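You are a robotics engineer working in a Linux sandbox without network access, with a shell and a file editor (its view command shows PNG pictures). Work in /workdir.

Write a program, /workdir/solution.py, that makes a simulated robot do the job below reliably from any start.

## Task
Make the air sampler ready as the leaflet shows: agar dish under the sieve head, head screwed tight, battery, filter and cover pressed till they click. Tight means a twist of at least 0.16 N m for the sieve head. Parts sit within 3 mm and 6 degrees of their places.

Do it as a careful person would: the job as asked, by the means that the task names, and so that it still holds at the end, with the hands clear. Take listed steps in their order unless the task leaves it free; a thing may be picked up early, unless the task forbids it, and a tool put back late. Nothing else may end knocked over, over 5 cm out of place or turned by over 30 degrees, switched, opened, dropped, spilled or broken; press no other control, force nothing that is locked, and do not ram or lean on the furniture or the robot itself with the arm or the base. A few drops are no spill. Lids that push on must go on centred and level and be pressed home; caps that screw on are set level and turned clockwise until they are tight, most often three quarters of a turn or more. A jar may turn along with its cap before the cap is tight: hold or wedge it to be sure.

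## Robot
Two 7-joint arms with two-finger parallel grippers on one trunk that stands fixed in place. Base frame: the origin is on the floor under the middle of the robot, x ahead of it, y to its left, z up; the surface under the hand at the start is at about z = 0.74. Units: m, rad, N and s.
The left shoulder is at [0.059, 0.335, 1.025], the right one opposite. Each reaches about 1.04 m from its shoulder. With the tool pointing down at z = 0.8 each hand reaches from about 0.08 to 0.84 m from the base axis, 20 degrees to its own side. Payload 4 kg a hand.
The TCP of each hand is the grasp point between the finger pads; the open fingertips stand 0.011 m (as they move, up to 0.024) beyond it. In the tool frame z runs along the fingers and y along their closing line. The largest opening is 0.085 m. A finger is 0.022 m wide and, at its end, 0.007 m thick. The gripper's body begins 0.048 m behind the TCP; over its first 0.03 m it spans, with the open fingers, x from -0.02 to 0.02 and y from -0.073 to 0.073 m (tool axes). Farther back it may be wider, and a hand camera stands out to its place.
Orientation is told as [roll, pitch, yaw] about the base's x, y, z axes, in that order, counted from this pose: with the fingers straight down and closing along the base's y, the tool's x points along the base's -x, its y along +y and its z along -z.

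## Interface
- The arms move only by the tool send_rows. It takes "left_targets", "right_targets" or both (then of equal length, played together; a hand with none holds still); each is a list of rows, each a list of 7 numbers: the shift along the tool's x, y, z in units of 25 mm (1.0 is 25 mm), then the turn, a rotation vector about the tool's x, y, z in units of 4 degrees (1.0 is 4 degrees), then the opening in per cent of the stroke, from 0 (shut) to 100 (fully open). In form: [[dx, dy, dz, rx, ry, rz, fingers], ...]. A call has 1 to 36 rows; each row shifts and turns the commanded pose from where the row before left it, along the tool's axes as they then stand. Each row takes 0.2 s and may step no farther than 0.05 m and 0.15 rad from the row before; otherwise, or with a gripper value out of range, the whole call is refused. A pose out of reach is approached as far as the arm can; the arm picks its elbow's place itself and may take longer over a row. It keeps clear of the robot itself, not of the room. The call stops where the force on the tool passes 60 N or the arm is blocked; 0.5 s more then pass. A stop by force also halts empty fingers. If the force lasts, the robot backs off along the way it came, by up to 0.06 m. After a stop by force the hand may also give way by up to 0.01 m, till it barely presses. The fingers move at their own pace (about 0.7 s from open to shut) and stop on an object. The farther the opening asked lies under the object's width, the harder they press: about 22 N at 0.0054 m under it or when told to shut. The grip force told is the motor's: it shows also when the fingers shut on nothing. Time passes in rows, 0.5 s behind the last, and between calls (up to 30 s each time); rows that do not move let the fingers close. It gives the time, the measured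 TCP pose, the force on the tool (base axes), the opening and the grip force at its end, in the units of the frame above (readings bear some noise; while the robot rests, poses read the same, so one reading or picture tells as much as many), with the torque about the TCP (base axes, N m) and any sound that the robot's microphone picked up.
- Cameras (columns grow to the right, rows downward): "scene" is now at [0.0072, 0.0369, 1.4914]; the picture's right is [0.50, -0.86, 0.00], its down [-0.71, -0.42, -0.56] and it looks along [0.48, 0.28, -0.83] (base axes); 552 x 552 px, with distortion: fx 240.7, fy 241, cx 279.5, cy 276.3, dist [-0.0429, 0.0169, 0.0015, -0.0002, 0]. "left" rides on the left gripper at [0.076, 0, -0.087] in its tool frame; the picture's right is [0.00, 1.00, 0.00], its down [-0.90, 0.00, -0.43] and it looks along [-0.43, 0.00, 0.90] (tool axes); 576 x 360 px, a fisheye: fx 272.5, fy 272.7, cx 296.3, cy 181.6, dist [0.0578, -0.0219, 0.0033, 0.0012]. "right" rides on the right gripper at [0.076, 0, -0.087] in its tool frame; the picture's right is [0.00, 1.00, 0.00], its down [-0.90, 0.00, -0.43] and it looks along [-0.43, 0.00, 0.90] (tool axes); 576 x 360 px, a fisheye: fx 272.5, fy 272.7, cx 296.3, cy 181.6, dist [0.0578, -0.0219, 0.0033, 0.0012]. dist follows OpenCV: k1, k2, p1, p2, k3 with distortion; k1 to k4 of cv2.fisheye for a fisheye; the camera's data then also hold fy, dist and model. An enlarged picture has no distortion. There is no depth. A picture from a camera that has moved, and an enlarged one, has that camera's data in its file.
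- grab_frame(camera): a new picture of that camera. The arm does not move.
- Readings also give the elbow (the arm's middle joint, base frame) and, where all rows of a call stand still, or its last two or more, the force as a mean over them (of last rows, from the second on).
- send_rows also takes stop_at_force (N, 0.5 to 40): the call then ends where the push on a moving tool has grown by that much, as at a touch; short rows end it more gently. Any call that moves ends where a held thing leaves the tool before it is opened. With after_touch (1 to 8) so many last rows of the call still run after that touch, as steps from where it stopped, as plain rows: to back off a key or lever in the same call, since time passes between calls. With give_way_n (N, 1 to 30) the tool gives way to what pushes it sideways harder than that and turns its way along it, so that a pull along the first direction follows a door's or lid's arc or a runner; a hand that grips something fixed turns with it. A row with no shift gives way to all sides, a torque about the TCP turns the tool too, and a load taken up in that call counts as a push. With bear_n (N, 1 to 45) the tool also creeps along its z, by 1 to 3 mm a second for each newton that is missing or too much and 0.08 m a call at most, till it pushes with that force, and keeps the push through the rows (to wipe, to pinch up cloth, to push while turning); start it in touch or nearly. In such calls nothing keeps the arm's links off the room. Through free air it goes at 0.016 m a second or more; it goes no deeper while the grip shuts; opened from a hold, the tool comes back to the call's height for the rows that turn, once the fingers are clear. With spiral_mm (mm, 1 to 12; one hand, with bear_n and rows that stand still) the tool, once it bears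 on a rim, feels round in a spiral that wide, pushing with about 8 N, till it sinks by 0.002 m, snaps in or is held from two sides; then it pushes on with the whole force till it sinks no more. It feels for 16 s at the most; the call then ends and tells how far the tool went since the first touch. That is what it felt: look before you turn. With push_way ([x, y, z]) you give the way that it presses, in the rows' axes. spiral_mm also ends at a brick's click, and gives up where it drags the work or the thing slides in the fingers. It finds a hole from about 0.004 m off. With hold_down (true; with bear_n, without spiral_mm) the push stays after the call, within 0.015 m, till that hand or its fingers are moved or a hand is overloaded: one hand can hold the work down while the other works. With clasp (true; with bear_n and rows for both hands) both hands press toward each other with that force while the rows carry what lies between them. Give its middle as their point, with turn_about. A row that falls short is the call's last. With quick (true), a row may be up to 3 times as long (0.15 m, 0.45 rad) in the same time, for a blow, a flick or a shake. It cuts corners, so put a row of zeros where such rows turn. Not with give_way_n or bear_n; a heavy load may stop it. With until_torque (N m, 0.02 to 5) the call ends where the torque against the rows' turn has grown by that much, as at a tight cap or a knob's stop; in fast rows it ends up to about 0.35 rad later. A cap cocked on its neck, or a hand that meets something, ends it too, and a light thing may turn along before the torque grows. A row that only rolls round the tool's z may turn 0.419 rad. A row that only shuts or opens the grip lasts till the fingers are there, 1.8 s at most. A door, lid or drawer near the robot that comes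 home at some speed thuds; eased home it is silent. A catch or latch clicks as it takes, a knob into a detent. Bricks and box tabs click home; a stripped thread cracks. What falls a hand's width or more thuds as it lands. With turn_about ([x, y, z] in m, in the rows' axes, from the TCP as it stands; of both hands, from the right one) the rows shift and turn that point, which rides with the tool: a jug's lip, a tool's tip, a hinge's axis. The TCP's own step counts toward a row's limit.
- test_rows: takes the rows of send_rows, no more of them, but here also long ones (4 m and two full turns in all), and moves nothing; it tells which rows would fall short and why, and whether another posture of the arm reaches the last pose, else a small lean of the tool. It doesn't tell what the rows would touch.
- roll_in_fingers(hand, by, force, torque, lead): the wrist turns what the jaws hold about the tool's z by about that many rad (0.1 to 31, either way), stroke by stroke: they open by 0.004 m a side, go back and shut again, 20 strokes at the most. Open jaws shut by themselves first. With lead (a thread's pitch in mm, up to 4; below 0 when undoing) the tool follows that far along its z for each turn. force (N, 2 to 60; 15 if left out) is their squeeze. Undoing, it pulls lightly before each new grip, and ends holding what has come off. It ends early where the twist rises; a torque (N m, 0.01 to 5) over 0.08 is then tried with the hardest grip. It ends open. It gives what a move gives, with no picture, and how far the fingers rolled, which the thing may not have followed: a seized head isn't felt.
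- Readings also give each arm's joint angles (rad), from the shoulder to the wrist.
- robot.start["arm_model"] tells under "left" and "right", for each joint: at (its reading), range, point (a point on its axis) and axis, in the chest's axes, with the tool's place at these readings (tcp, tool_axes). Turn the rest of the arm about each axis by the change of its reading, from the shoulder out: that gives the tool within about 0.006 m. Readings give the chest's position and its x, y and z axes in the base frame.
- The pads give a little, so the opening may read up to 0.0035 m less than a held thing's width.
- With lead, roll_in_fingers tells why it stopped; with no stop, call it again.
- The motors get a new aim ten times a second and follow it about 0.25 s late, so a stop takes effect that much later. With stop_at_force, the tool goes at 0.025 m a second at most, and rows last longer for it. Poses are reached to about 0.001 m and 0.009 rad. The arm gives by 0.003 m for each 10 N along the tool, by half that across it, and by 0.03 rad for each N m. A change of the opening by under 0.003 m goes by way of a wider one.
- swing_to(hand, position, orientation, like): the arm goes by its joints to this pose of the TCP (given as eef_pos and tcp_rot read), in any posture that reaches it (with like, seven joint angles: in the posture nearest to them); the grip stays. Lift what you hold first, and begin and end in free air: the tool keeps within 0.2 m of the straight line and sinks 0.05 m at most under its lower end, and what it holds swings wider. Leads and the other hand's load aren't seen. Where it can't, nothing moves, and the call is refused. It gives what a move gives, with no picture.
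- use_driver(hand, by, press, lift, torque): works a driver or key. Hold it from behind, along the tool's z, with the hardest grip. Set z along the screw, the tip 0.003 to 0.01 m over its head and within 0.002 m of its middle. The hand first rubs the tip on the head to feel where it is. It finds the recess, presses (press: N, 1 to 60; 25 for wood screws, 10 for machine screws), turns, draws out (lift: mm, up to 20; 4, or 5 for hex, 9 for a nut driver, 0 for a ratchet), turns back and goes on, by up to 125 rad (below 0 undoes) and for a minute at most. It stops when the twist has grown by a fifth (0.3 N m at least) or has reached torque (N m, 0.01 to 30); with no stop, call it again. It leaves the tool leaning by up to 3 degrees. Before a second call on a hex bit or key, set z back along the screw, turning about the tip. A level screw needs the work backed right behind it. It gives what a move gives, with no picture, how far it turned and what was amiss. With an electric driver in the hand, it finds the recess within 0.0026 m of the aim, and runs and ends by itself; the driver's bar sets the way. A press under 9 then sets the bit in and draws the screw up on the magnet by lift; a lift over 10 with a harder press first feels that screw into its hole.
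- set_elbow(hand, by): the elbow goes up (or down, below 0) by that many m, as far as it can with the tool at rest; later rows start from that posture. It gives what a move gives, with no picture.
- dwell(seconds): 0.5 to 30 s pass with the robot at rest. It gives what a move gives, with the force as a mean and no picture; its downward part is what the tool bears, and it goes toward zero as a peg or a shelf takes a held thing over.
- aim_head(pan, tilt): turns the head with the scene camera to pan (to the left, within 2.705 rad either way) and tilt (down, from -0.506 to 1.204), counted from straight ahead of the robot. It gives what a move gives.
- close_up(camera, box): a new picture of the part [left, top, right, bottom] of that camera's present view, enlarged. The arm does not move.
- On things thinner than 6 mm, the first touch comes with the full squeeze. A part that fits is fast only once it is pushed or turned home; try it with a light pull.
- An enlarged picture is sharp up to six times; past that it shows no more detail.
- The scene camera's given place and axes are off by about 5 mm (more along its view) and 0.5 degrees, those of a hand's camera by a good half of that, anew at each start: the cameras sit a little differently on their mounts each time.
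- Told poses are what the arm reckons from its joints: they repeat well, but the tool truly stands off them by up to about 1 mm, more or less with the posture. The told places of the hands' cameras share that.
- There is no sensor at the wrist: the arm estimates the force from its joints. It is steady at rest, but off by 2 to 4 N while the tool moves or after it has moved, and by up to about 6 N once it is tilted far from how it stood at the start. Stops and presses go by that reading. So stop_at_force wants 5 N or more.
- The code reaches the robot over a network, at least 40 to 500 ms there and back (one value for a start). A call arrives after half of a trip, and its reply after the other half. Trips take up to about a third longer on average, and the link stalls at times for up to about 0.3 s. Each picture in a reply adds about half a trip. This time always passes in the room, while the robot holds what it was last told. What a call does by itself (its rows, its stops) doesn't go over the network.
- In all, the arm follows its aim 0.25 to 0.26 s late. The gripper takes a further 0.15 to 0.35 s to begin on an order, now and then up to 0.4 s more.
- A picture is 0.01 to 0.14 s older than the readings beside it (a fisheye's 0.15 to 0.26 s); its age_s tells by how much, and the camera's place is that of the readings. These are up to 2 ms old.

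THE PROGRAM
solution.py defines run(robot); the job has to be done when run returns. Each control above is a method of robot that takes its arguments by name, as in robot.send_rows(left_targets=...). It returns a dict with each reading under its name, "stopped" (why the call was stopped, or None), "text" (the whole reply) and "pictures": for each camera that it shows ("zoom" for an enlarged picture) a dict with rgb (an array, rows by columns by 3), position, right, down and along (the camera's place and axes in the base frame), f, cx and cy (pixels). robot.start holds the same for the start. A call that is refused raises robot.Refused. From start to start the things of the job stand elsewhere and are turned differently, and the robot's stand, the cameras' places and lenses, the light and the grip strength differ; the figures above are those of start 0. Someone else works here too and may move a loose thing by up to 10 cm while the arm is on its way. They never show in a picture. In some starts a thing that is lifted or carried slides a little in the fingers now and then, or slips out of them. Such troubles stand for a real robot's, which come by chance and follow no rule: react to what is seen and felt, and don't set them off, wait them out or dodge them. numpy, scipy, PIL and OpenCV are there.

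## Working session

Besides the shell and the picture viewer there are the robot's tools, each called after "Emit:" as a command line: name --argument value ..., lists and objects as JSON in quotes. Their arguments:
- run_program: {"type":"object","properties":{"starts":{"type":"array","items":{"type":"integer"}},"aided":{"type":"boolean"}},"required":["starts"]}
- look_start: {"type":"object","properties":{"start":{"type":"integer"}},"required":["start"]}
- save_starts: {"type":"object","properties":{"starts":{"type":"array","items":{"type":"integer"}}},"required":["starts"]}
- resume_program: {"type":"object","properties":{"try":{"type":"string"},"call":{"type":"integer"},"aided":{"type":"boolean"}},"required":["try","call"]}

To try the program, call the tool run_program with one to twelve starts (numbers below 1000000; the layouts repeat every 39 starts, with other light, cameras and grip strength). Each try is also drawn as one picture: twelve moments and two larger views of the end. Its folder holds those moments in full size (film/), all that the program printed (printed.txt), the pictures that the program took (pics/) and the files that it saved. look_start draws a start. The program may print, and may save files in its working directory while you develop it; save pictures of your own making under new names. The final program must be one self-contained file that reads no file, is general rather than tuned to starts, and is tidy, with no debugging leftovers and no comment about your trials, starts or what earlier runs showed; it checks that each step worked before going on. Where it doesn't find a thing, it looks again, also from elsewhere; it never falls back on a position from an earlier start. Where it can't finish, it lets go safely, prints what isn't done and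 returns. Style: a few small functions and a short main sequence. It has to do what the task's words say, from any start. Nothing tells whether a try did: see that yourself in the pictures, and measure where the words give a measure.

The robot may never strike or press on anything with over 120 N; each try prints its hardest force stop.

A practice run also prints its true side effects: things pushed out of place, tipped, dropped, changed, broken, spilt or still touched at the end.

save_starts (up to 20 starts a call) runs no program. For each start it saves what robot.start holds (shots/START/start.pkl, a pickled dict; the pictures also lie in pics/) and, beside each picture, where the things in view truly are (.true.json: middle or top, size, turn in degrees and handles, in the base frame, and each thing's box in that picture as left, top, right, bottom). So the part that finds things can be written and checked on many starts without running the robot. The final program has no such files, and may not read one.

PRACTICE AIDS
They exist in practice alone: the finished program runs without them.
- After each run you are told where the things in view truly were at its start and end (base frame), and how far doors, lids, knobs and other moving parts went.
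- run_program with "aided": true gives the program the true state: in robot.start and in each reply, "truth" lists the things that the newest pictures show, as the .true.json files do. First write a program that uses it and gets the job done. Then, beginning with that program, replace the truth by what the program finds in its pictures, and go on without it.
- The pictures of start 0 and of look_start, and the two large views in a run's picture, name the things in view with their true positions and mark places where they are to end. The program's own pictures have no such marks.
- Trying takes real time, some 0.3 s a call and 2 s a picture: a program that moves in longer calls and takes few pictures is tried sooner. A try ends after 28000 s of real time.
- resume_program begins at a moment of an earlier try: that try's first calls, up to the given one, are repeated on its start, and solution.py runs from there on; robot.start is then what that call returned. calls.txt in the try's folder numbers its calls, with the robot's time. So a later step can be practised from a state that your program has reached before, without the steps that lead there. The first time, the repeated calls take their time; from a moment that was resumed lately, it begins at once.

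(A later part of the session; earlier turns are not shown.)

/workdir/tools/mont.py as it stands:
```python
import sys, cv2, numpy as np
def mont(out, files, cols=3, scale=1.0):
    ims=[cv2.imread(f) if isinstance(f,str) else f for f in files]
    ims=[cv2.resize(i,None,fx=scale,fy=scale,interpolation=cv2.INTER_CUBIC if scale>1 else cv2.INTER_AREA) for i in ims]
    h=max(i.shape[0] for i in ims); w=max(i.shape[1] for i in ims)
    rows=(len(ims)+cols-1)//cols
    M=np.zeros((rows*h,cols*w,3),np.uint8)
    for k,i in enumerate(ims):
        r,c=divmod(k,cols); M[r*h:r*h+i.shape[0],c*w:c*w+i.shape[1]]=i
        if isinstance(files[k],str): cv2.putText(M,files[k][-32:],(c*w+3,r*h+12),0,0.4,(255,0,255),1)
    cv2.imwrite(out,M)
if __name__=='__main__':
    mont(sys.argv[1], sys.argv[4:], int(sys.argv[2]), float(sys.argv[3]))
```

View /workdir/tmp/a.png

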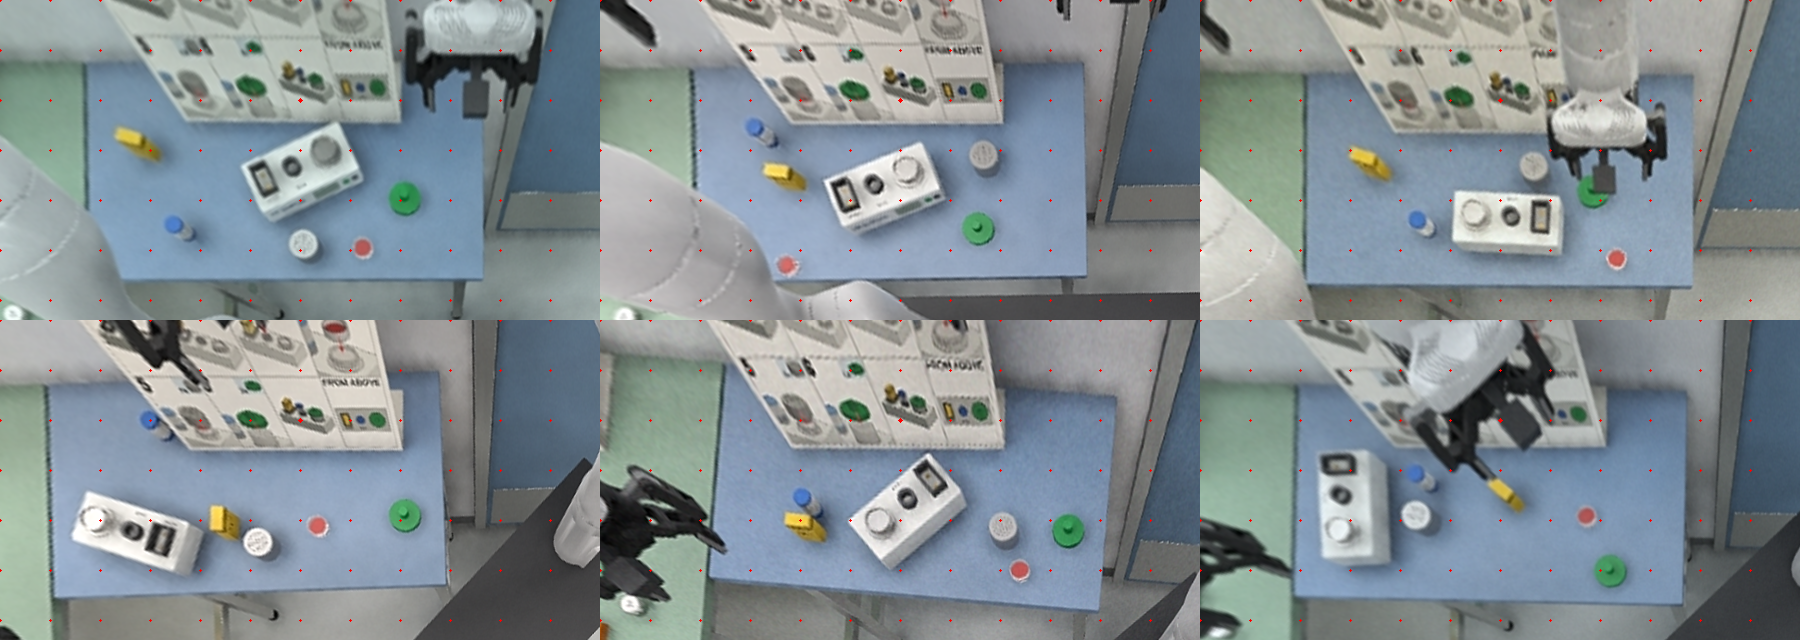

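View /workdir/tmp/b.png

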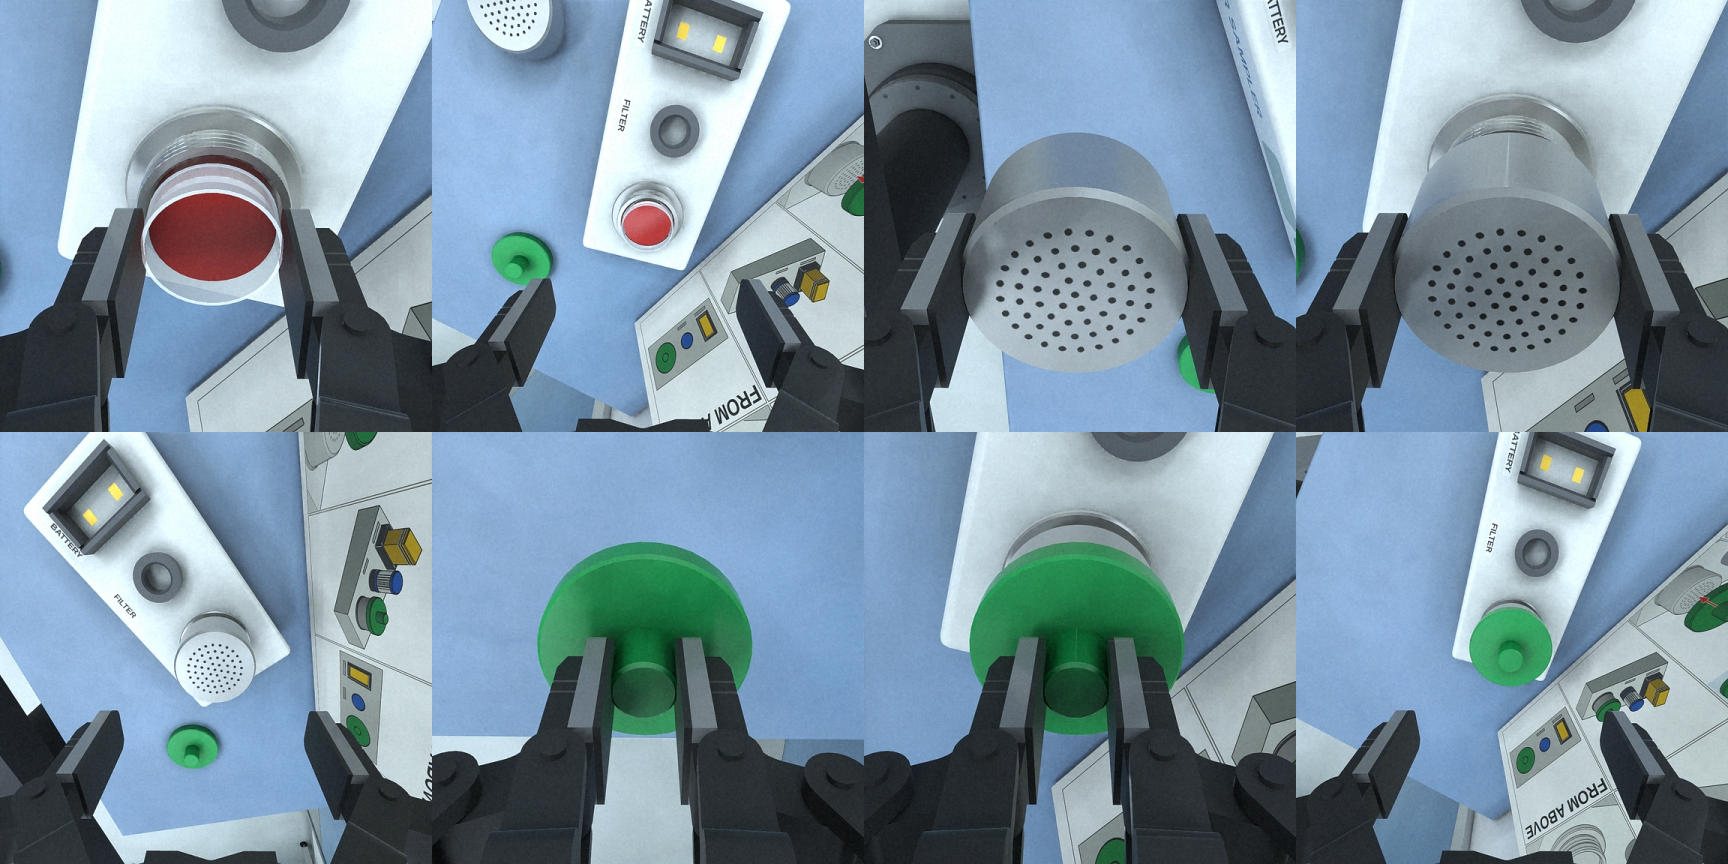

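```bash
cd /workdir; mkdir -p src; python3 - <<'EOF'
import pickle, numpy as np
for s in range(20):
    st=pickle.load(open(f'shots/{s}/start.pkl','rb'))
    o=[]
    for c in('scene','left','right'):
        im=st['pictures'][c]['rgb'].astype(float)+8
        a=np.log(im[...,0]/im[...,1]); b=np.log(im[...,2]/im[...,1]); v=im.mean(-1)
        m=(b-a>.2)&(b-a<.6)&(b>.13)&(v>100); w=(abs(b)<.12)&(abs(a)<.13)&(v>150)
        o.append('T%5.2f %4.2f %3d W%5.2f %5.2f'%(np.median(a[m]),np.median(b[m]),np.median(v[m]),np.median(a[w]),np.median(b[w])))
    print(s,' | '.join(o), np.round(st['left_joint angles'],1)[[2,4,5,6]],np.round(st['right_joint angles'],1)[[2,4,5,6]])
EOF
cat > src/a_shapes.py <<'EOF'
"""Makes the air sampler ready in the leaflet's order: battery, filter, dish, sieve head, cover.

Things are modelled as a few rounded blocks. The same blocks serve to find them in pictures, to
measure them by their outlines and to keep the hands clear of them. Poses are 4 x 4 matrices.
"""
from collections import namedtuple
from functools import lru_cache
from itertools import product

import cv2
import numpy as np
from scipy.spatial.transform import Rotation

MM = 0.001
TABLE_Z = 0.74
UP = np.array([0.0, 0.0, 1.0])
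TOOL_DOWN = np.diag([-1.0, 1.0, -1.0, 1.0])


# ------------------------------------------------------------------------------------- shapes

Solid = namedtuple("Solid", "colour x y low high half_x half_y corner bevel")


def block(colour, length, width, low, high, x=0, y=0, corner=0, bevel=0):
    """An upright block, given in mm, with rounded corners and a rounded upper edge."""
    sizes = (x, y, low, high, length / 2, width / 2, corner, bevel)
    return Solid(colour, *(MM * size for size in sizes))


def disc(colour, diameter, low, high, x=0, bevel=0):
    return block(colour, diameter, diameter, low, high, x, 0, diameter / 2, bevel)


SHAPES = {
    "table": [block("table", 780, 425, -20, 0)],
    "leaflet": [block("white", 420, 3, 0, 316, y=1.5)],
    "sampler": [block("white", 200, 96, 2, 46, corner=5, bevel=5),
                block("dark", 33, 55, 46, 64, x=-68), disc("dark", 32, 46, 58, x=-10),
                disc("metal", 60, 46, 49, x=56, bevel=1), disc("metal", 46, 49, 65, x=56)],
    "battery": [block("yellow", 22, 44, 0, 51, bevel=1)],
    "filter": [disc("blue", 17, 0, 10), disc("blue", 32, 10, 14), disc(None, 31, 14, 44),
               disc("blue", 32, 44, 49, bevel=1)],
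    "dish": [disc("red", 35, 5.9, 6), disc("glass", 38, 0, 15)],
    "head": [disc("metal", 54.6, 0, 32, bevel=1)],
    "cover": [disc("green", 62, 0, 10, bevel=1), disc("green", 18, 10, 27, bevel=1)],
}


def fingertip(opening):
    """How far the fingertips stand beyond the TCP; the fingers swing on 57 mm links."""
    return np.sqrt(0.05715 ** 2 - (opening / 2 - 0.005) ** 2) - 0.0324


def finger_solids(opening):
    """Rubber, pad, back and knuckle of both fingers, in the tool frame."""
    tip, half = fingertip(opening) / MM, opening / 2 / MM
    layers = [("black", 22, 0, 1.5, 37.5, 0), ("black", 22, 1.5, 7.5, 37.5, 0),
              (None, 16, 7, 14, 45, 7), (None, 36, 2, 34, 100, 42)]
    return [block(colour, width, outer - inner, tip - back, tip - front,
                  y=side * (half + (inner + outer) / 2))
            for colour, width, inner, outer, back, front in layers for side in (-1, 1)]


# ----------------------------------------------------------------------------------- geometry

def frame(position=(0, 0, 0), yaw=0.0, pitch=0.0, roll=0.0):
    """A pose, or a stack of poses if the arguments are arrays."""
    angles = np.stack(np.broadcast_arrays(roll, pitch, yaw), -1)
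    shape = np.broadcast_shapes(angles.shape, np.shape(position))[:-1]
    turn = Rotation.from_euler("xyz", angles.reshape(-1, 3)).as_matrix()
    pose = np.tile(np.eye(4), shape + (1, 1))
    pose[..., :3, :3] = turn.reshape(angles.shape + (3,))
    pose[..., :3, 3] = position
    return pose


def shifted(pose, offset):
    return frame(offset) @ pose


def carry(pose, points):
    """Points given in the frame of a pose (or of each of a stack), in the frame outside it."""
    return points @ np.swapaxes(pose[..., :3, :3], -1, -2) + pose[..., None, :3, 3]


def distance_to(solid, points):
    """Signed distance from points, in the frame of a thing, to one of its solids."""
    dx = np.abs(points[..., 0] - solid.x) - solid.half_x + solid.corner
    dy = np.abs(points[..., 1] - solid.y) - solid.half_y + solid.corner
    side = np.hypot(dx.clip(0), dy.clip(0)) + np.maximum(dx, dy).clip(None, 0) - solid.corner
    over = np.maximum(solid.low - points[..., 2], points[..., 2] - solid.high)
    return np.hypot(side.clip(0), over.clip(0)) + np.maximum(side, over).clip(None, 0)


def distance(bodies, points):
    """Signed distance from points to the nearest of some (solids, pose) bodies."""
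    nearest = np.ones(points.shape[:-1])
    for solids, pose in bodies:
        local = (points - pose[:3, 3]) @ pose[:3, :3]
        for solid in solids:
            nearest = np.minimum(nearest, distance_to(solid, local))
    return nearest


@lru_cache(maxsize=None)
def vertices(solid):
    """Points whose convex hull is the solid."""
    angle = (np.arange(64) + 0.5) * np.pi / 32
    way = np.stack([np.cos(angle), np.sin(angle)], 1)
    levels = [(solid.low, 0.0)] + [(solid.high - solid.bevel * (1 - np.sin(a)),
                                    solid.bevel * (1 - np.cos(a))) for a in np.linspace(0, np.pi / 2, 5)]
    rings = []
    for z, inset in levels:
        radius = max(solid.corner - inset, 0)
        core = np.array([solid.half_x, solid.half_y]) - inset - radius
        rings.append(np.c_[np.sign(way) * core + way * radius + [solid.x, solid.y], np.full(64, z)])
    return np.unique(np.vstack(rings), axis=0)
EOF
cat > src/b_vision.py <<'EOF'


# ------------------------------------------------------------------------------------- vision

def ramp(value, zero, one):
    return np.clip((value - zero) / (one - zero), 0, 1)


def colour_maps(rgb):
    """How much each pixel has each colour, with cast and brightness judged by the blue table."""
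    image = cv2.GaussianBlur(rgb, (0, 0), 0.8) + 8
    red, blue = (np.log(image[..., k] / image[..., 1]) for k in (0, 2))
    light = image.mean(2)
    table = (blue - red > 0.2) & (blue - red < 0.62) & (blue > 0.13) & (light > 90)
    if table.mean() > 0.02:
        red, blue = red - np.median(red[table]) - 0.16, blue - np.median(blue[table]) + 0.22
        light = light / np.median(light[table])
    else:
        light = light / 160
    plain = ramp(np.hypot(red, blue), 0.21, 0.13)
    maps = {
        "yellow": ramp(-blue, 0.3, 0.6) * ramp(np.abs(red - 0.15), 0.5, 0.3),
        "green": ramp(np.minimum(-red, -blue), 0.15, 0.3) * ramp(-red, 0.28, 0.45),
        "blue": ramp(blue - red, 0.62, 0.85) * ramp(blue, 0.2, 0.35),
        "red": ramp(red, 0.08, 0.25) * ramp(blue, -0.4, -0.2),
        "white": plain * ramp(light, 0.6, 0.85),
        "metal": plain * ramp(light, 0.3, 0.5),
        "dark": ramp(np.hypot(red, blue), 0.4, 0.25) * ramp(light, 0.95, 0.75),
        "black": ramp(light, 0.7, 0.5),
    }
    maps["table"] = ramp(np.hypot(red + 0.16, blue - 0.22), 0.18, 0.1) * ramp(light, 0.45, 0.6)
    return maps


class View:
    """A picture with its camera; mount corrects the told pose of the camera."""

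    def __init__(self, picture, mount=np.eye(4), screens=()):
        self.picture, self.screens = picture, list(screens)
        self.told = np.eye(4)
        self.told[:3] = np.transpose([picture[k] for k in ("right", "down", "along", "position")])
        self.pose = self.told @ mount
        self.rgb = picture["rgb"].astype(np.float32)
        self.maps = colour_maps(self.rgb)

    def project(self, points):
        local = (points - self.pose[:3, 3]) @ self.pose[:3, :3]
        centre = np.array([self.picture["cx"], self.picture["cy"]]) - 0.5
        return local[..., :2] / local[..., 2:].clip(0.01) * self.picture["f"] + centre

    def sees(self, points, bodies=()):
        """Which points lie in the picture, hidden neither by the screens nor by the bodies."""
        pixels = self.project(points)
        inside = ((pixels > 3) & (pixels < np.array(self.rgb.shape[1::-1]) - 4)).all(-1)
        rays = points + np.multiply.outer(np.geomspace(0.004, 0.8, 60), self.pose[:3, 3] - points)
        opaque = [([s for s in solids if s.colour != "glass"], pose)
                  for solids, pose in self.screens + list(bodies)]
        return inside & (distance(opaque, rays).min(0) > -0.2 * MM)


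def sample(image, pixels):
    """Values of an image at rows of pixel positions."""
    return cv2.remap(image, pixels.astype(np.float32), None, cv2.INTER_LINEAR,
                     borderMode=cv2.BORDER_REPLICATE)


def outline(view, solid, pose):
    """Points on a solid's silhouette (in its thing's frame) and their outward picture normals."""
    corners = vertices(solid)
    pixels = view.project(carry(pose, corners))
    loop = cv2.convexHull(pixels.astype(np.float32), returnPoints=False)[:, 0]
    start, end = loop, np.roll(loop, -1)
    sides = pixels[end] - pixels[start]
    lengths = np.linalg.norm(sides, axis=1) + 1e-9
    ends = np.cumsum(lengths)
    along = np.arange(0.5, ends[-1], max(3, ends[-1] / 250))
    k = np.searchsorted(ends, along)
    back = ((ends[k] - along) / lengths[k])[:, None]
    normals = np.c_[sides[k, 1], -sides[k, 0]] / lengths[k, None]
    return corners[start[k]] * back + corners[end[k]] * (1 - back), normals


def find_edges(view, colour, pixels, normals, span):
    """Along each normal, the nearby edge at which the colour ends, and how distinct it is."""
    steps = np.arange(-span - 3, span + 3.25, 0.5)
    lines = pixels[:, None] + steps[:, None] * normals[:, None]
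    across = normals[:, None, ::-1] * [1, -1]
    profile = sum(sample(view.rgb, lines + k * across) for k in (-1, 0, 1)) / 3
    slope = np.linalg.norm(np.roll(profile, -2, 1) - np.roll(profile, 2, 1), axis=2)
    share = sample(view.maps[colour], lines)
    gate = np.roll(share, 4, 1) * (1 - np.roll(share, -4, 1)) if colour != "metal" else 0.7
    peak = (slope >= np.roll(slope, 1, 1)) & (slope > np.roll(slope, -1, 1)) & (np.abs(steps) <= span)
    merit = peak * gate * ramp(slope, 6, 40)
    rows, k = np.arange(len(pixels)), (merit * np.sqrt(slope) / (1 + (steps / span) ** 2)).argmax(1)
    before, at, after = (slope[rows, k + i] for i in (-1, 0, 1))
    offset = steps[k] + 0.25 * ((after - before) / (2 * at - before - after + 1e-6)).clip(-1, 1)
    return pixels + offset[:, None] * normals, merit[rows, k]


def match_outline(view, solids, pose, span):
    """Visible outline points of a thing, with their normals, matched pixels and weights."""
    matches = [(np.zeros((0, 3)), np.zeros((0, 2)), np.zeros((0, 2)), np.zeros(0))]
    for solid in solids:
        if solid.colour not in view.maps:
            continue
        points, normals = outline(view, solid, pose)
        seen = view.sees(carry(pose, points), [([s for s in solids if s != solid], pose)])
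        if seen.any():
            points, normals = points[seen], normals[seen]
            pixels = view.project(carry(pose, points))
            matches.append((points, normals, *find_edges(view, solid.colour, pixels, normals, span)))
    return [np.concatenate(column) for column in zip(*matches)]


def fit(view, solids, guess, slack, spans=(16, 10, 6, 4, 2.5, 2.5)):
    """Moves a thing till its outline lies on the picture's edges.

    slack is how unsure the guess is along and about its own x, y and z.
    Gives the pose and the share of the visible outline that an edge bears out.
    """
    def moved(change):
        x, y, z, roll, pitch, yaw = np.moveaxis(change * slack, -1, 0)
        return guess @ frame(np.stack([x, y, z], -1), yaw, pitch, roll)

    change = np.zeros(6)
    for span in spans:
        points, normals, found, merit = match_outline(view, solids, moved(change), span)
        if len(points) < 12:
            return guess, 0.0
        for _ in range(4):
            trials = moved(change + np.vstack([np.zeros(6), 0.01 * np.eye(6)]))
            errors = ((view.project(carry(trials, points)) - found) * normals).sum(-1)
            error, slopes = errors[0], (errors[1:] - errors[0]) / 0.01
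            weighted = slopes * merit / (1 + (error / (0.2 * span)) ** 2) / span ** 2
            change = change - np.linalg.solve(weighted @ slopes.T + np.eye(6), weighted @ error + change)
    return moved(change), np.mean((merit > 0.1) & (np.abs(error) < 1.2))
EOF
cat > tools/vis.py <<'EOF'
import glob, pickle, sys, json
for f in sorted(glob.glob('/workdir/src/[a-z]_*.py')): exec(compile(open(f).read(),f,'exec'))
from mont import mont
np.set_printoptions(precision=2,suppress=True,linewidth=170)
inv=np.linalg.inv
def toolpose(r,side='left'):
    ro,pi,ya=r[side+'_tcp_rot']; return frame(r[side+'_eef_pos'],ya,pi,ro)@TOOL_DOWN
def six(T): return np.r_[T[:3,3]*1e3,np.degrees(Rotation.from_matrix(T[:3,:3]).as_rotvec())]
def draw(view,bodies,scale=2,crop=True,size=None):
    im=cv2.resize(view.picture['rgb'][...,::-1],None,fx=scale,fy=scale,interpolation=cv2.INTER_CUBIC); allp=[]
    for solids,pose in bodies:
        pts,n,found,merit=match_outline(view,solids,pose,2.5); px=view.project(carry(pose,pts)); allp.append(px)
        e=((px-found)*n).sum(1)
        for p,m,k in zip(px,merit,e):
            cv2.circle(im,tuple(np.round(((p+.5)*scale-.5)*8).astype(int)),8,(0,255,0) if m>.1 and abs(k)<.6 else (0,200,255) if m>.1 else (0,0,255),-1,cv2.LINE_AA,3)
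    allp=np.vstack(allp) if allp else []
    if crop and len(allp):
        lo=((allp.min(0)-12)*scale).clip(0).astype(int); hi=((allp.max(0)+12)*scale).astype(int); im=im[lo[1]:hi[1],lo[0]:hi[0]]
    if size: k=size/max(im.shape); im=cv2.resize(im,None,fx=k,fy=k,interpolation=cv2.INTER_AREA if k<1 else cv2.INTER_CUBIC)
    return im
EOF
cat > tools/ba1.py <<'EOF'
from vis import *
from scipy.optimize import least_squares
log=pickle.load(open('/workdir/runs/003_start0/log.pkl','rb'))
views=[View(p,screens=[(finger_solids(.085),toolpose(r))]) for p,r in log[4:12]]
names='L W H cor bev bx bl bw bh px pd ph nx fd fh nd'.split()
g0=np.array([200,96,46,5,5,-68,33,55,64,-10,32,58,56,60,49,46.])
def shape(g):
    L,W,H,cor,bev,bx,bl,bw,bh,px,pd,ph,nx,fd,fh,nd=g
    return [block("white",L,W,2,H,corner=cor,bevel=bev),block("dark",bl,bw,H,bh,x=bx),disc("dark",pd,H,ph,x=px),disc("metal",fd,H,fh,x=nx,bevel=1),disc("metal",nd,fh,65,x=nx)]
def fr(v): return frame(v[:3]*1e-3,*np.radians(v[3:6][::-1]))
def hull_dist(view,solid,pose,found):
    px=view.project(carry(pose,vertices.__wrapped__(solid))); h=px[cv2.convexHull(px.astype('f'),returnPoints=False)[:,0]]
    d=np.roll(h,-1,0)-h; l=np.linalg.norm(d,axis=1); k=l>1e-2; n=np.c_[d[k,1],-d[k,0]]/l[k,None]
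    return (found@n.T-(h[k]*n).sum(1)).max(1)
def matches(view,solids,pose,span):
    out=[]
    for i,s in enumerate(solids):
        if s.colour not in view.maps: continue
        p,n=outline(view,s,pose); seen=view.sees(carry(pose,p),[([t for t in solids if t!=s],pose)])
        if seen.sum()<3: continue
        f,m=find_edges(view,s.colour,view.project(carry(pose,p[seen])),n[seen],span)
        if (m>.1).any(): out.append((i,f[m>.1],np.sqrt(m[m>.1])))
    return out
if __name__=='__main__':
    x=np.r_[g0,np.zeros(6),442,315.5,-66,np.zeros(3*len(views))]; G=len(g0)
    def setup(x):
        for k,v in enumerate(views): v.pose=shifted(v.told@fr(x[G:G+6]),x[G+9+3*k:G+12+3*k]*1e-3)
        return shape(x[:G]),frame([x[G+6]*1e-3,x[G+7]*1e-3,.74],np.radians(x[G+8]))
    for span in (10,5,3,2.5,2.5):
        S,P=setup(x); M=[matches(v,S,P,span) for v in views]
        def res(x):
            S,P=setup(x)
            return np.concatenate([hull_dist(v,S[i],P,f)*w for v,m in zip(views,M) for i,f,w in m]+[np.repeat(x[G+9:],20)*.5,(x[:G]-g0)*(.05 if span<6 else 1)])
        r=least_squares(res,x,loss='soft_l1',f_scale=span*.1,diff_step=None,max_nfev=15); x=r.x
        print(span,np.median(abs(r.fun)))
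    print(dict(zip(names,x[:G].round(2).tolist()))); print(x[G:G+6],x[G+6:G+9],x[G+9:].reshape(-1,3).T)
    S,P=setup(x); mont('/workdir/tmp/a.png',[draw(v,[(S,P)],3,size=800) for v in views[0:8:2]],2)
EOF
cd tools; time python3 ba1.py
```

```text
0 T-0.27 0.17 119 W-0.07 -0.01 | T-0.22 0.20 182 W-0.08  0.03 | T-0.18 0.15 170 W-0.03 -0.02 [ 0.6 -0.2  1.5 -2.3] [-0.   0.   1.3  2.3]
1 T-0.18 0.16 110 W 0.01 -0.01 | T-0.14 0.15 166 W-0.01 -0.01 | T-0.15 0.16 135 W 0.00 -0.00 [ 0.4 -0.   1.5 -2.4] [ 0.1 -0.   1.6  2.3]
2 T-0.21 0.15 118 W-0.01 -0.02 | T-0.16 0.13 129 W 0.01 -0.06 | T-0.18 0.14 128 W 0.00 -0.04 [ 0.5 -0.2  1.4 -2.4] [ 0.1 -0.   1.5  2.4]
3 T-0.19 0.16 109 W 0.01 -0.01 | T-0.13 0.14 128 W 0.03 -0.05 | T-0.13 0.14 134 W 0.03 -0.03 [ 0.2 -0.1  1.4 -2.4] [ 0.1 -0.   1.4  2.3]
4 T-0.20 0.15 110 W 0.01 -0.02 | T-0.15 0.15 150 W-0.01 -0.03 | T-0.15 0.14 119 W 0.02 -0.03 [-0.9  0.3  1.4  2.6] [-1.   0.3  1.4  2.5]
5 T-0.20 0.14 120 W-0.00 -0.04 | T-0.09 0.13 143 W 0.04 -0.05 | T-0.13 0.20 165 W 0.02 -0.04 [ 0.5 -0.2  1.4 -2.4] [-0.   0.   1.2  2.2]
6 T-0.17 0.14 116 W 0.03 -0.04 | T-0.13 0.15 164 W 0.00 -0.02 | T-0.13 0.14 148 W 0.02 -0.02 [-0.5  0.2  1.4  2.5] [ 1.  -0.5  1.4 -2.7]
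7 T-0.18 0.17 120 W 0.01  0.00 | T-0.12 0.16 166 W 0.01 -0.01 | T-0.15 0.16 160 W-0.01 -0.00 [-0.7  0.3  1.4  2.5] [-1.2  0.4  1.6  2.6]
8 T-0.13 0.15 141 W 0.01  0.00 | T-0.11 0.18 162 W 0.01  0.01 | T-0.11 0.14 139 W 0.03 -0.03 [-0.6  0.3  1.3  2.6] [-1.3  0.3  1.5  2.5]
9 T-0.16 0.19 132 W-0.02  0.03 | T-0.19 0.20 122 W-0.04  0.03 | T-0.22 0.19 132 W-0.06  0.02 [-0.4  0.1  1.4  3. ] [-0.7  0.3  1.4  2.4]
10 T-0.18 0.15 117 W 0.01 -0.02 | T-0.15 0.14 164 W-0.02 -0.02 | T-0.12 0.14 152 W 0.02 -0.03 [1.3 0.6 1.7 2.5] [-0.3  0.1  1.5  2.5]
11 T-0.18 0.14 117 W 0.02 -0.04 | T-0.12 0.14 145 W 0.01 -0.03 | T-0.13 0.15 164 W 0.00 -0.01 [ 0.7 -0.3  1.4 -2.4] [-0.   0.   1.5  2.3]
12 T-0.17 0.19 114 W-0.00  0.02 | T-0.16 0.16 138 W-0.01 -0.01 | T-0.19 0.17 157 W-0.05  0.00 [ 0.6 -0.3  1.4 -2.4] [0.  0.  1.2 2.2]
13 T-0.14 0.15 135 W 0.00 -0.01 | T-0.11 0.14 167 W 0.03 -0.04 | T-0.10 0.14 146 W 0.04 -0.03 [-1.5  0.7  1.6  2.3] [-0.6  0.2  1.3  2.4]
14 T-0.11 0.14 123 W 0.05 -0.05 | T-0.11 0.13 136 W 0.02 -0.03 | T-0.16 0.14 128 W 0.02 -0.03 [ 0.4 -0.1  1.4 -2.4] [-0.   0.   1.6  2.3]
15 T-0.24 0.18 117 W-0.04  0.01 | T-0.17 0.16 189 W-0.04  0.00 | T-0.16 0.20 176 W-0.02  0.04 [-0.3  0.1  1.5  2.5] [-0.7  0.1  1.5  2.7]
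16 T-0.17 0.13 106 W 0.04 -0.07 | T-0.14 0.14 135 W 0.00 -0.05 | T-0.13 0.13 125 W 0.01 -0.03 [-0.6  0.3  1.4  2.5] [ 1.1 -0.5  1.5 -2.6]
17 T-0.15 0.13 124 W 0.01 -0.06 | T-0.14 0.13 121 W 0.01 -0.07 | T-0.14 0.14 121 W 0.01 -0.06 [-0.7  0.1  1.4  2.6] [-0.9  0.4  1.4  2.5]
18 T-0.23 0.18 136 W-0.04  0.01 | T-0.11 0.15 157 W 0.02 -0.03 | T-0.15 0.15 139 W 0.02 -0.03 [ 0.7 -0.1  1.5 -2.6] [ 0.  -0.   1.5  2.3]
19 T-0.18 0.17 146 W-0.04  0.01 | T-0.13 0.14 142 W 0.00 -0.04 | T-0.19 0.15 174 W-0.05 -0.02 [-1.6  0.9  1.7  2.3] [-0.1  0.   1.4  2.4]
10 0.2400496478546919
5 0.15112690372948473
3 0.1305590811765569
2.5 0.12064596682959561
2.5 0.1222071339244053
{'L': 211.07, 'W': 101.02, 'H': 45.62, 'cor': 5.18, 'bev': 5.03, 'bx': -71.85, 'bl': 34.85, 'bw': 58.03, 'bh': 61.45, 'px': -12.77, 'pd': 34.73, 'ph': 58.39, 'nx': 57.57, 'fd': 60.7, 'fh': 50.09, 'nd': 47.28}
[ 1.67 -1.9  -8.46 -0.29 -0.11 -0.15] [443.25 314.55 -65.82] [[ 0.94 -0.7   0.43  0.36 -0.44  0.02  0.14 -1.46]
 [-0.03 -0.2  -0.42  0.78  0.93 -0.43  0.99 -0.97]
 [-0.12 -0.98 -0.25  0.19 -0.    0.76 -0.19  0.17]]
real	0m30.953s
user	0m34.350s
sys	0m0.294s
```

View /workdir/tmp/a.png

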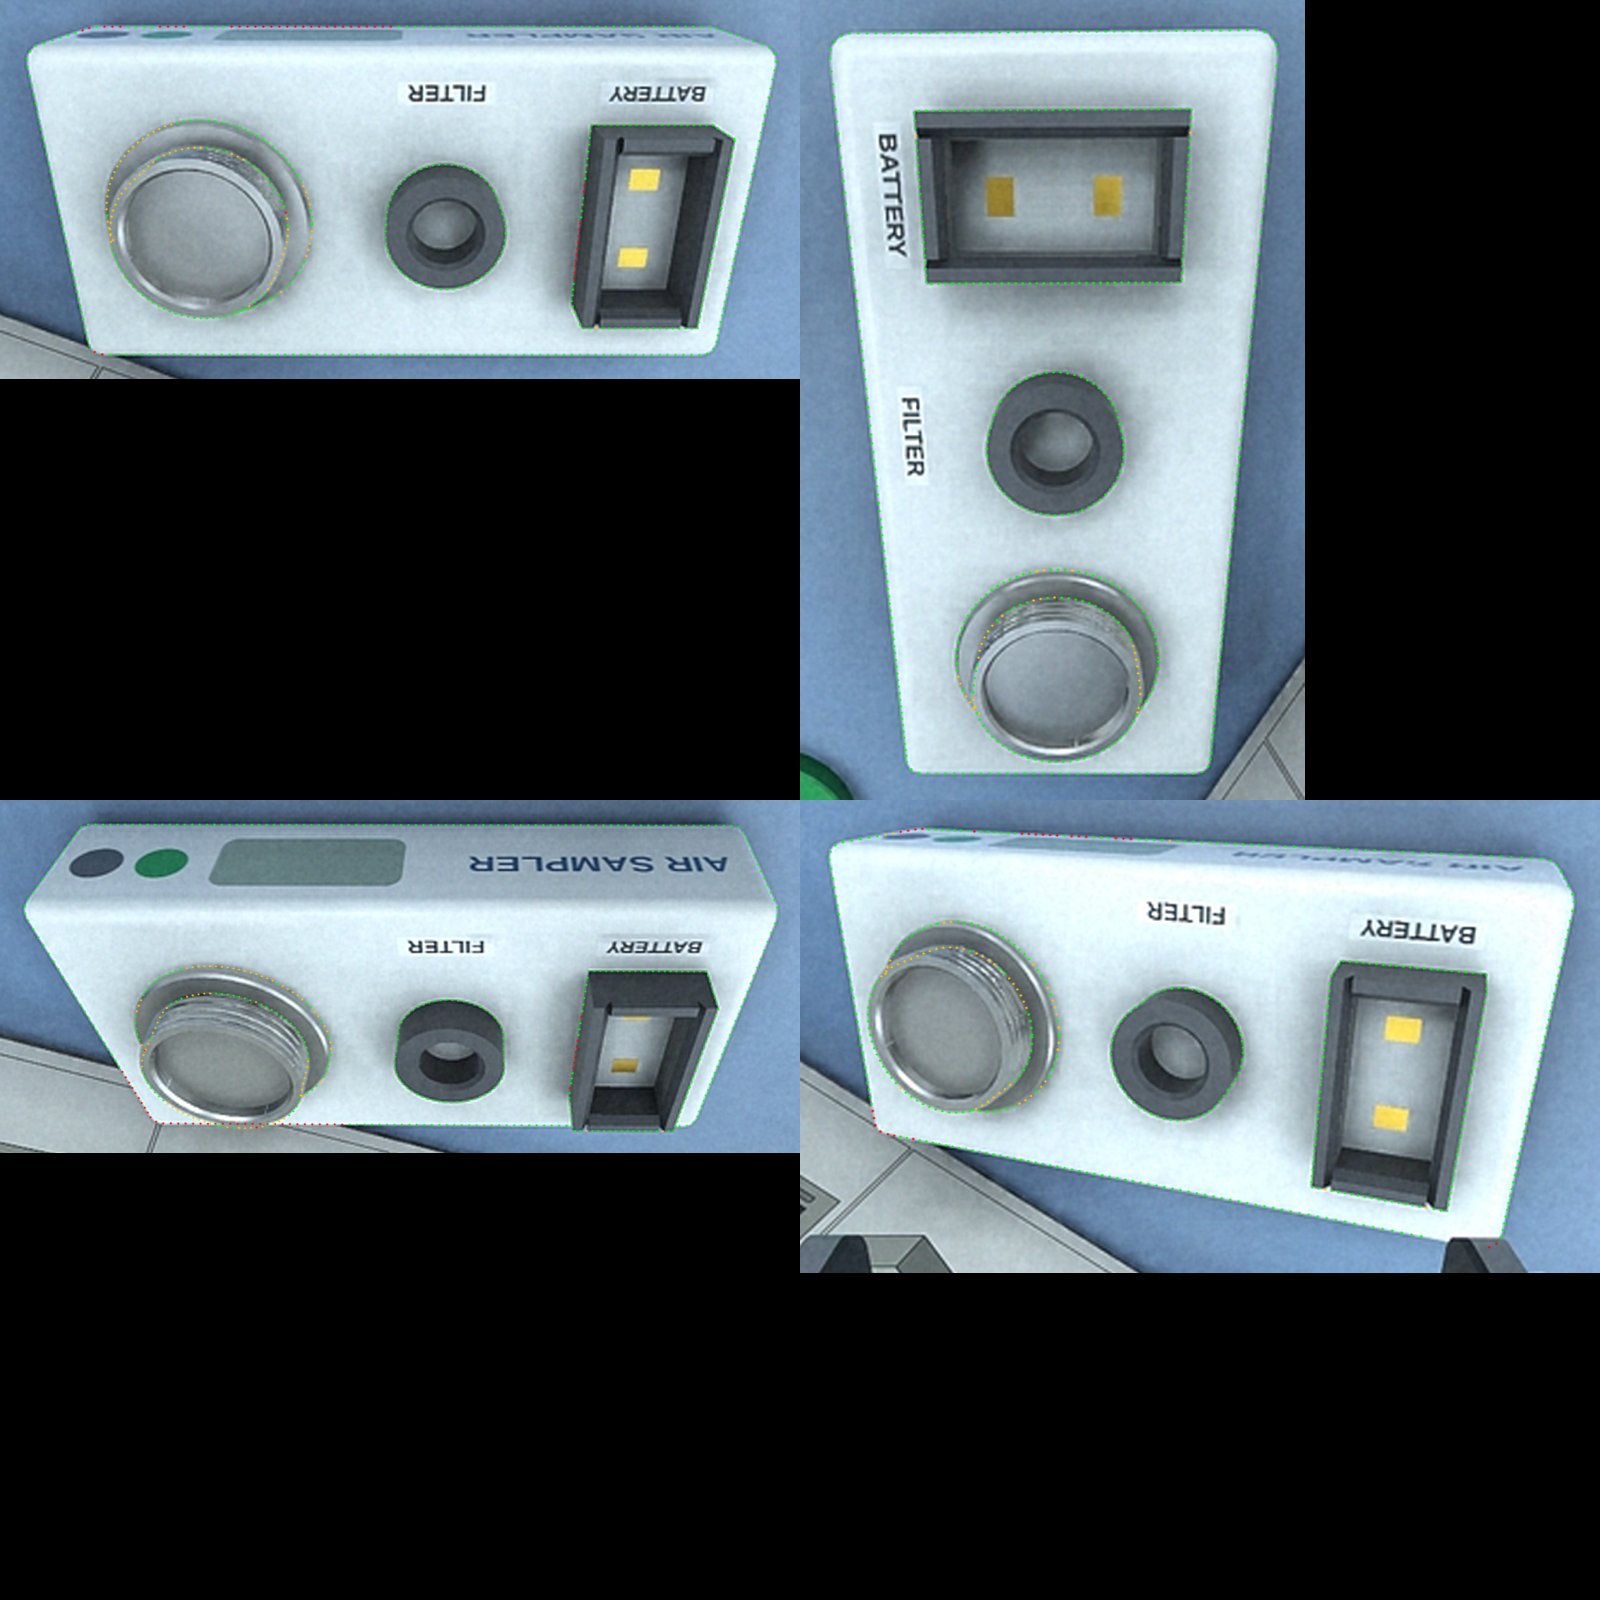

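```bash
cd /workdir/tools; python3 - <<'EOF'
s=open('ba1.py').read()
s=s.replace("names='L W H","names='lo nh H").replace("g0=np.array([200,96,46,5,5,-68,33,55,64,-10,32,58,56,60,49,46.])","g0=np.array([2,65,48,5,5,-68,33,55,64,-12,33,60,55,58,52,45.])")
s=s.replace("    L,W,H,cor,","    L,W=200,96\n    lo,nh,H,cor,").replace('block("white",L,W,2,H','block("white",L,W,lo,H').replace("nd,fh,65,","nd,fh,nh,").replace("np.repeat(x[G+9:],20)*.5","np.repeat(x[G+9:],40)*.3")
open('ba1.py','w').write(s)
EOF
time python3 ba1.py
```

```text
10 0.16447486734073158
5 0.1159143531538771
3 0.0983360488203068
2.5 0.09390193889920909
2.5 0.09106083614414356
{'lo': 7.4, 'nh': 64.93, 'H': 48.22, 'cor': 5.43, 'bev': 5.54, 'bx': -67.97, 'bl': 33.01, 'bw': 54.97, 'bh': 62.95, 'px': -12.07, 'pd': 32.92, 'ph': 60.06, 'nx': 54.69, 'fd': 57.88, 'fh': 50.24, 'nd': 40.96}
[ 1.25 -0.93  1.6  -0.19 -0.08 -0.16] [442.77 314.5  -65.8 ] [[-0.04  0.01  0.   -0.12  0.06 -0.01 -0.26  0.38]
 [-0.1  -0.19  0.07  0.15  0.32 -0.06 -0.11 -0.06]
 [-0.17  0.11 -0.09  0.3  -0.14  0.3  -0.43  0.1 ]]
real	0m29.558s
user	0m33.270s
sys	0m0.212s
```

```bash
cd /workdir; python3 - <<'EOF'
s=open('src/a_shapes.py').read()
s=s.replace('half_x half_y corner bevel")','half_x half_y corner bevel under")')
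s=s.replace("corner=0, bevel=0):\n    \"\"\"An upright block, given in mm, with rounded corners and a rounded upper edge.","corner=0, bevel=0, under=0):\n    \"\"\"An upright block in mm, rounded at its corners, its upper edge and its under edge.")
s=s.replace("width / 2, corner, bevel)","width / 2, corner, bevel, under)").replace("x=0, bevel=0):","x=0, bevel=0, under=0):").replace("diameter / 2, bevel)","diameter / 2, bevel, under)")
a=s.index("    levels = ["); b=s.index("    rings = []")
s=s[:a]+"""    arc = [(1 - np.sin(a), 1 - np.cos(a)) for a in np.linspace(0, np.pi / 2, 5)]
    levels = ([(solid.high - solid.bevel * depth, solid.bevel * inset) for depth, inset in arc]
              + [(solid.low + solid.under * depth, solid.under * inset) for depth, inset in arc])
"""+s[b:]
a=s.index('    "sampler":'); b=s.index('    "battery":')
s=s[:a]+'''    "sampler": [block("white", 200, 96, 4, 48, corner=6, bevel=6, under=6),
                block("dark", 33, 55, 48, 63, x=-68), disc("dark", 33, 48, 60, x=-12),
                disc("metal", 58, 48, 51, x=55, bevel=1), disc(None, 47, 51, 65, x=55)],
'''+s[b:]
open('src/a_shapes.py','w').write(s)
EOF
cat > tools/ba2.py <<'EOF'
from ba1 import *
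MOUNT=fr(np.array([1.25,-.93,1.6,-.19,-.08,-.16]))
def ba(items,shape,params,spans=(10,5,3,2.5,2.5),w=.2):
    "items: (view,pose,sigma6,extra)"
    names=list(params); g0=np.array([params[k] for k in names],float); G=len(g0)
    x=np.r_[g0,np.zeros(6*len(items))]
    def setup(x): return [(it[0],shape(*it[3:],**dict(zip(names,x[:G]))),it[1]@fr(x[G+6*k:G+6*k+6])) for k,it in enumerate(items)]
    sig=np.concatenate([it[2] for it in items])
    for span in spans:
        M=[matches(v,S,P,span) for v,S,P in setup(x)]
        def res(x): return np.concatenate([hull_dist(v,S[i],P,f)*w for (v,S,P),m in zip(setup(x),M) for i,f,w in m]+[x[G:]/sig*1.5,(x[:G]-g0)*(w if span<6 else 5)])
        r=least_squares(res,x,loss='soft_l1',f_scale=span*.1,max_nfev=10); x=r.x
    print(round(np.median(abs(r.fun)),3),dict(zip(names,x[:G].round(2).tolist()))); print(x[G:].reshape(-1,6))
    return [draw(v,[(S,P)],3,size=450) for v,S,P in setup(x)]
def item(entry,name,sig=(1,1,.5,.4,.4,1)):
    p,r,tr=entry; t=[t for t in tr if name in t['name']][0]
    v=View(p,MOUNT,[(finger_solids(r['left_opening']),toolpose(r))])
    return v,frame([t['centre'][0]+.0005,t['centre'][1]-.0005,t['foot_top_z'][0]],np.radians(t['yaw'])),np.array(sig)
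if __name__=='__main__':
    l4=pickle.load(open('/workdir/runs/004_start0/log.pkl','rb')); l5=pickle.load(open('/workdir/runs/005_start0/log.pkl','rb'))
    ims=[]
    ims+=ba([item(l4[i],'battery') for i in(0,1,2,3)],lambda a,b,h,bev,un:[block('yellow',a,b,0,h,bevel=bev,under=un)],dict(a=22,b=44,h=51,bev=1,un=.5))[:2]
    ims+=ba([item(l4[i],'filter') for i in(7,8,9,10)],lambda d1,d2,z1,z3,h,bev:[disc('blue',17,0,z1),disc('blue',d1,z1,15),disc(None,32.5,14.5,z3),disc('blue',d2,z3,h,bevel=bev)],dict(d1=32,d2=32,z1=11,z3=45,h=49,bev=1))[:2]
    ims+=ba([item(l5[i],'dish') for i in(0,1,2,3)],lambda d,z,D,h:[disc('red',d,z-.1,z),disc('glass',D,0,h)],dict(d=35,z=8,D=38,h=15))[:2]
    ims+=ba([item(l5[i],'head') for i in(7,8,9,10)],lambda d,h,bev,un:[disc('metal',d,0,h,bevel=bev,under=un)],dict(d=54.6,h=32,bev=1.5,un=.3))[:2]
    ims+=ba([item(l5[i],'cover') for i in(-7,-6,-5,-4)],lambda d,h,bev,k,H,b2:[disc('green',d,0,h,bevel=bev),disc(None,k,h,H,bevel=b2)],dict(d=62,h=10,bev=1,k=18,H=27,b2=1))[:2]
    mont('/workdir/tmp/a.png',ims,4)
EOF
cd tools; time python3 ba2.py
```

```text
0.087 {'a': 21.69, 'b': 43.99, 'h': 50.82, 'bev': 1.23, 'un': 1.91}
[[ 0.13 -0.05  0.49  0.03  0.25 -0.09]
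 [ 0.04 -0.32  0.18  0.01  0.09 -0.08]
 [ 0.5   0.09 -0.38  0.14  0.7  -0.08]
 [-0.01 -0.34 -0.13 -0.16  0.48  0.14]]
0.112 {'d1': 31.83, 'd2': 31.79, 'z1': 11.29, 'z3': 44.17, 'h': 48.53, 'bev': 0.31}
[[ 0.45 -0.01  0.31 -0.03  0.03 -0.01]
 [ 0.52 -0.08 -0.22 -0.02  0.05 -0.01]
 [ 0.33 -0.21  0.12  0.32 -0.18 -0.05]
 [-0.24  0.14 -0.16  0.43 -0.32 -0.01]]
0.32 {'d': 34.3, 'z': 8.37, 'D': 38.0, 'h': 15.0}
[[ 0.58  1.06  1.59  6.47 -4.42  0.  ]
 [-0.1  -0.13 -0.12  7.86 -5.19 -0.  ]
 [-0.47  0.02 -0.08  8.1  -5.72 -0.03]
 [-0.88 -0.49  0.03  8.02 -5.29 -0.02]]
0.136 {'d': 52.77, 'h': 31.92, 'bev': 0.52, 'un': -1.32}
[[ 0.02  0.13 -0.4  -0.29  0.05  0.04]
 [ 0.24  0.09  0.04  0.04 -0.12  0.04]
 [ 0.06  0.23  0.51  0.1   0.18 -0.01]
 [-0.24  1.17  0.2   0.11  0.36 -0.01]]
0.179 {'d': 61.96, 'h': 8.68, 'bev': -0.03, 'k': 18.0, 'H': 27.0, 'b2': 1.0}
[[-1.14  0.81 -0.   -2.85 -4.85 -0.06]
 [ 0.15  0.35  0.15 -0.16  0.11  0.06]
 [-0.38 -0.09  0.14  0.02  0.2  -0.01]
 [-0.31 -0.02 -0.19 -0.08  0.04  0.03]]
real	0m13.956s
user	0m24.201s
sys	0m0.447s
```

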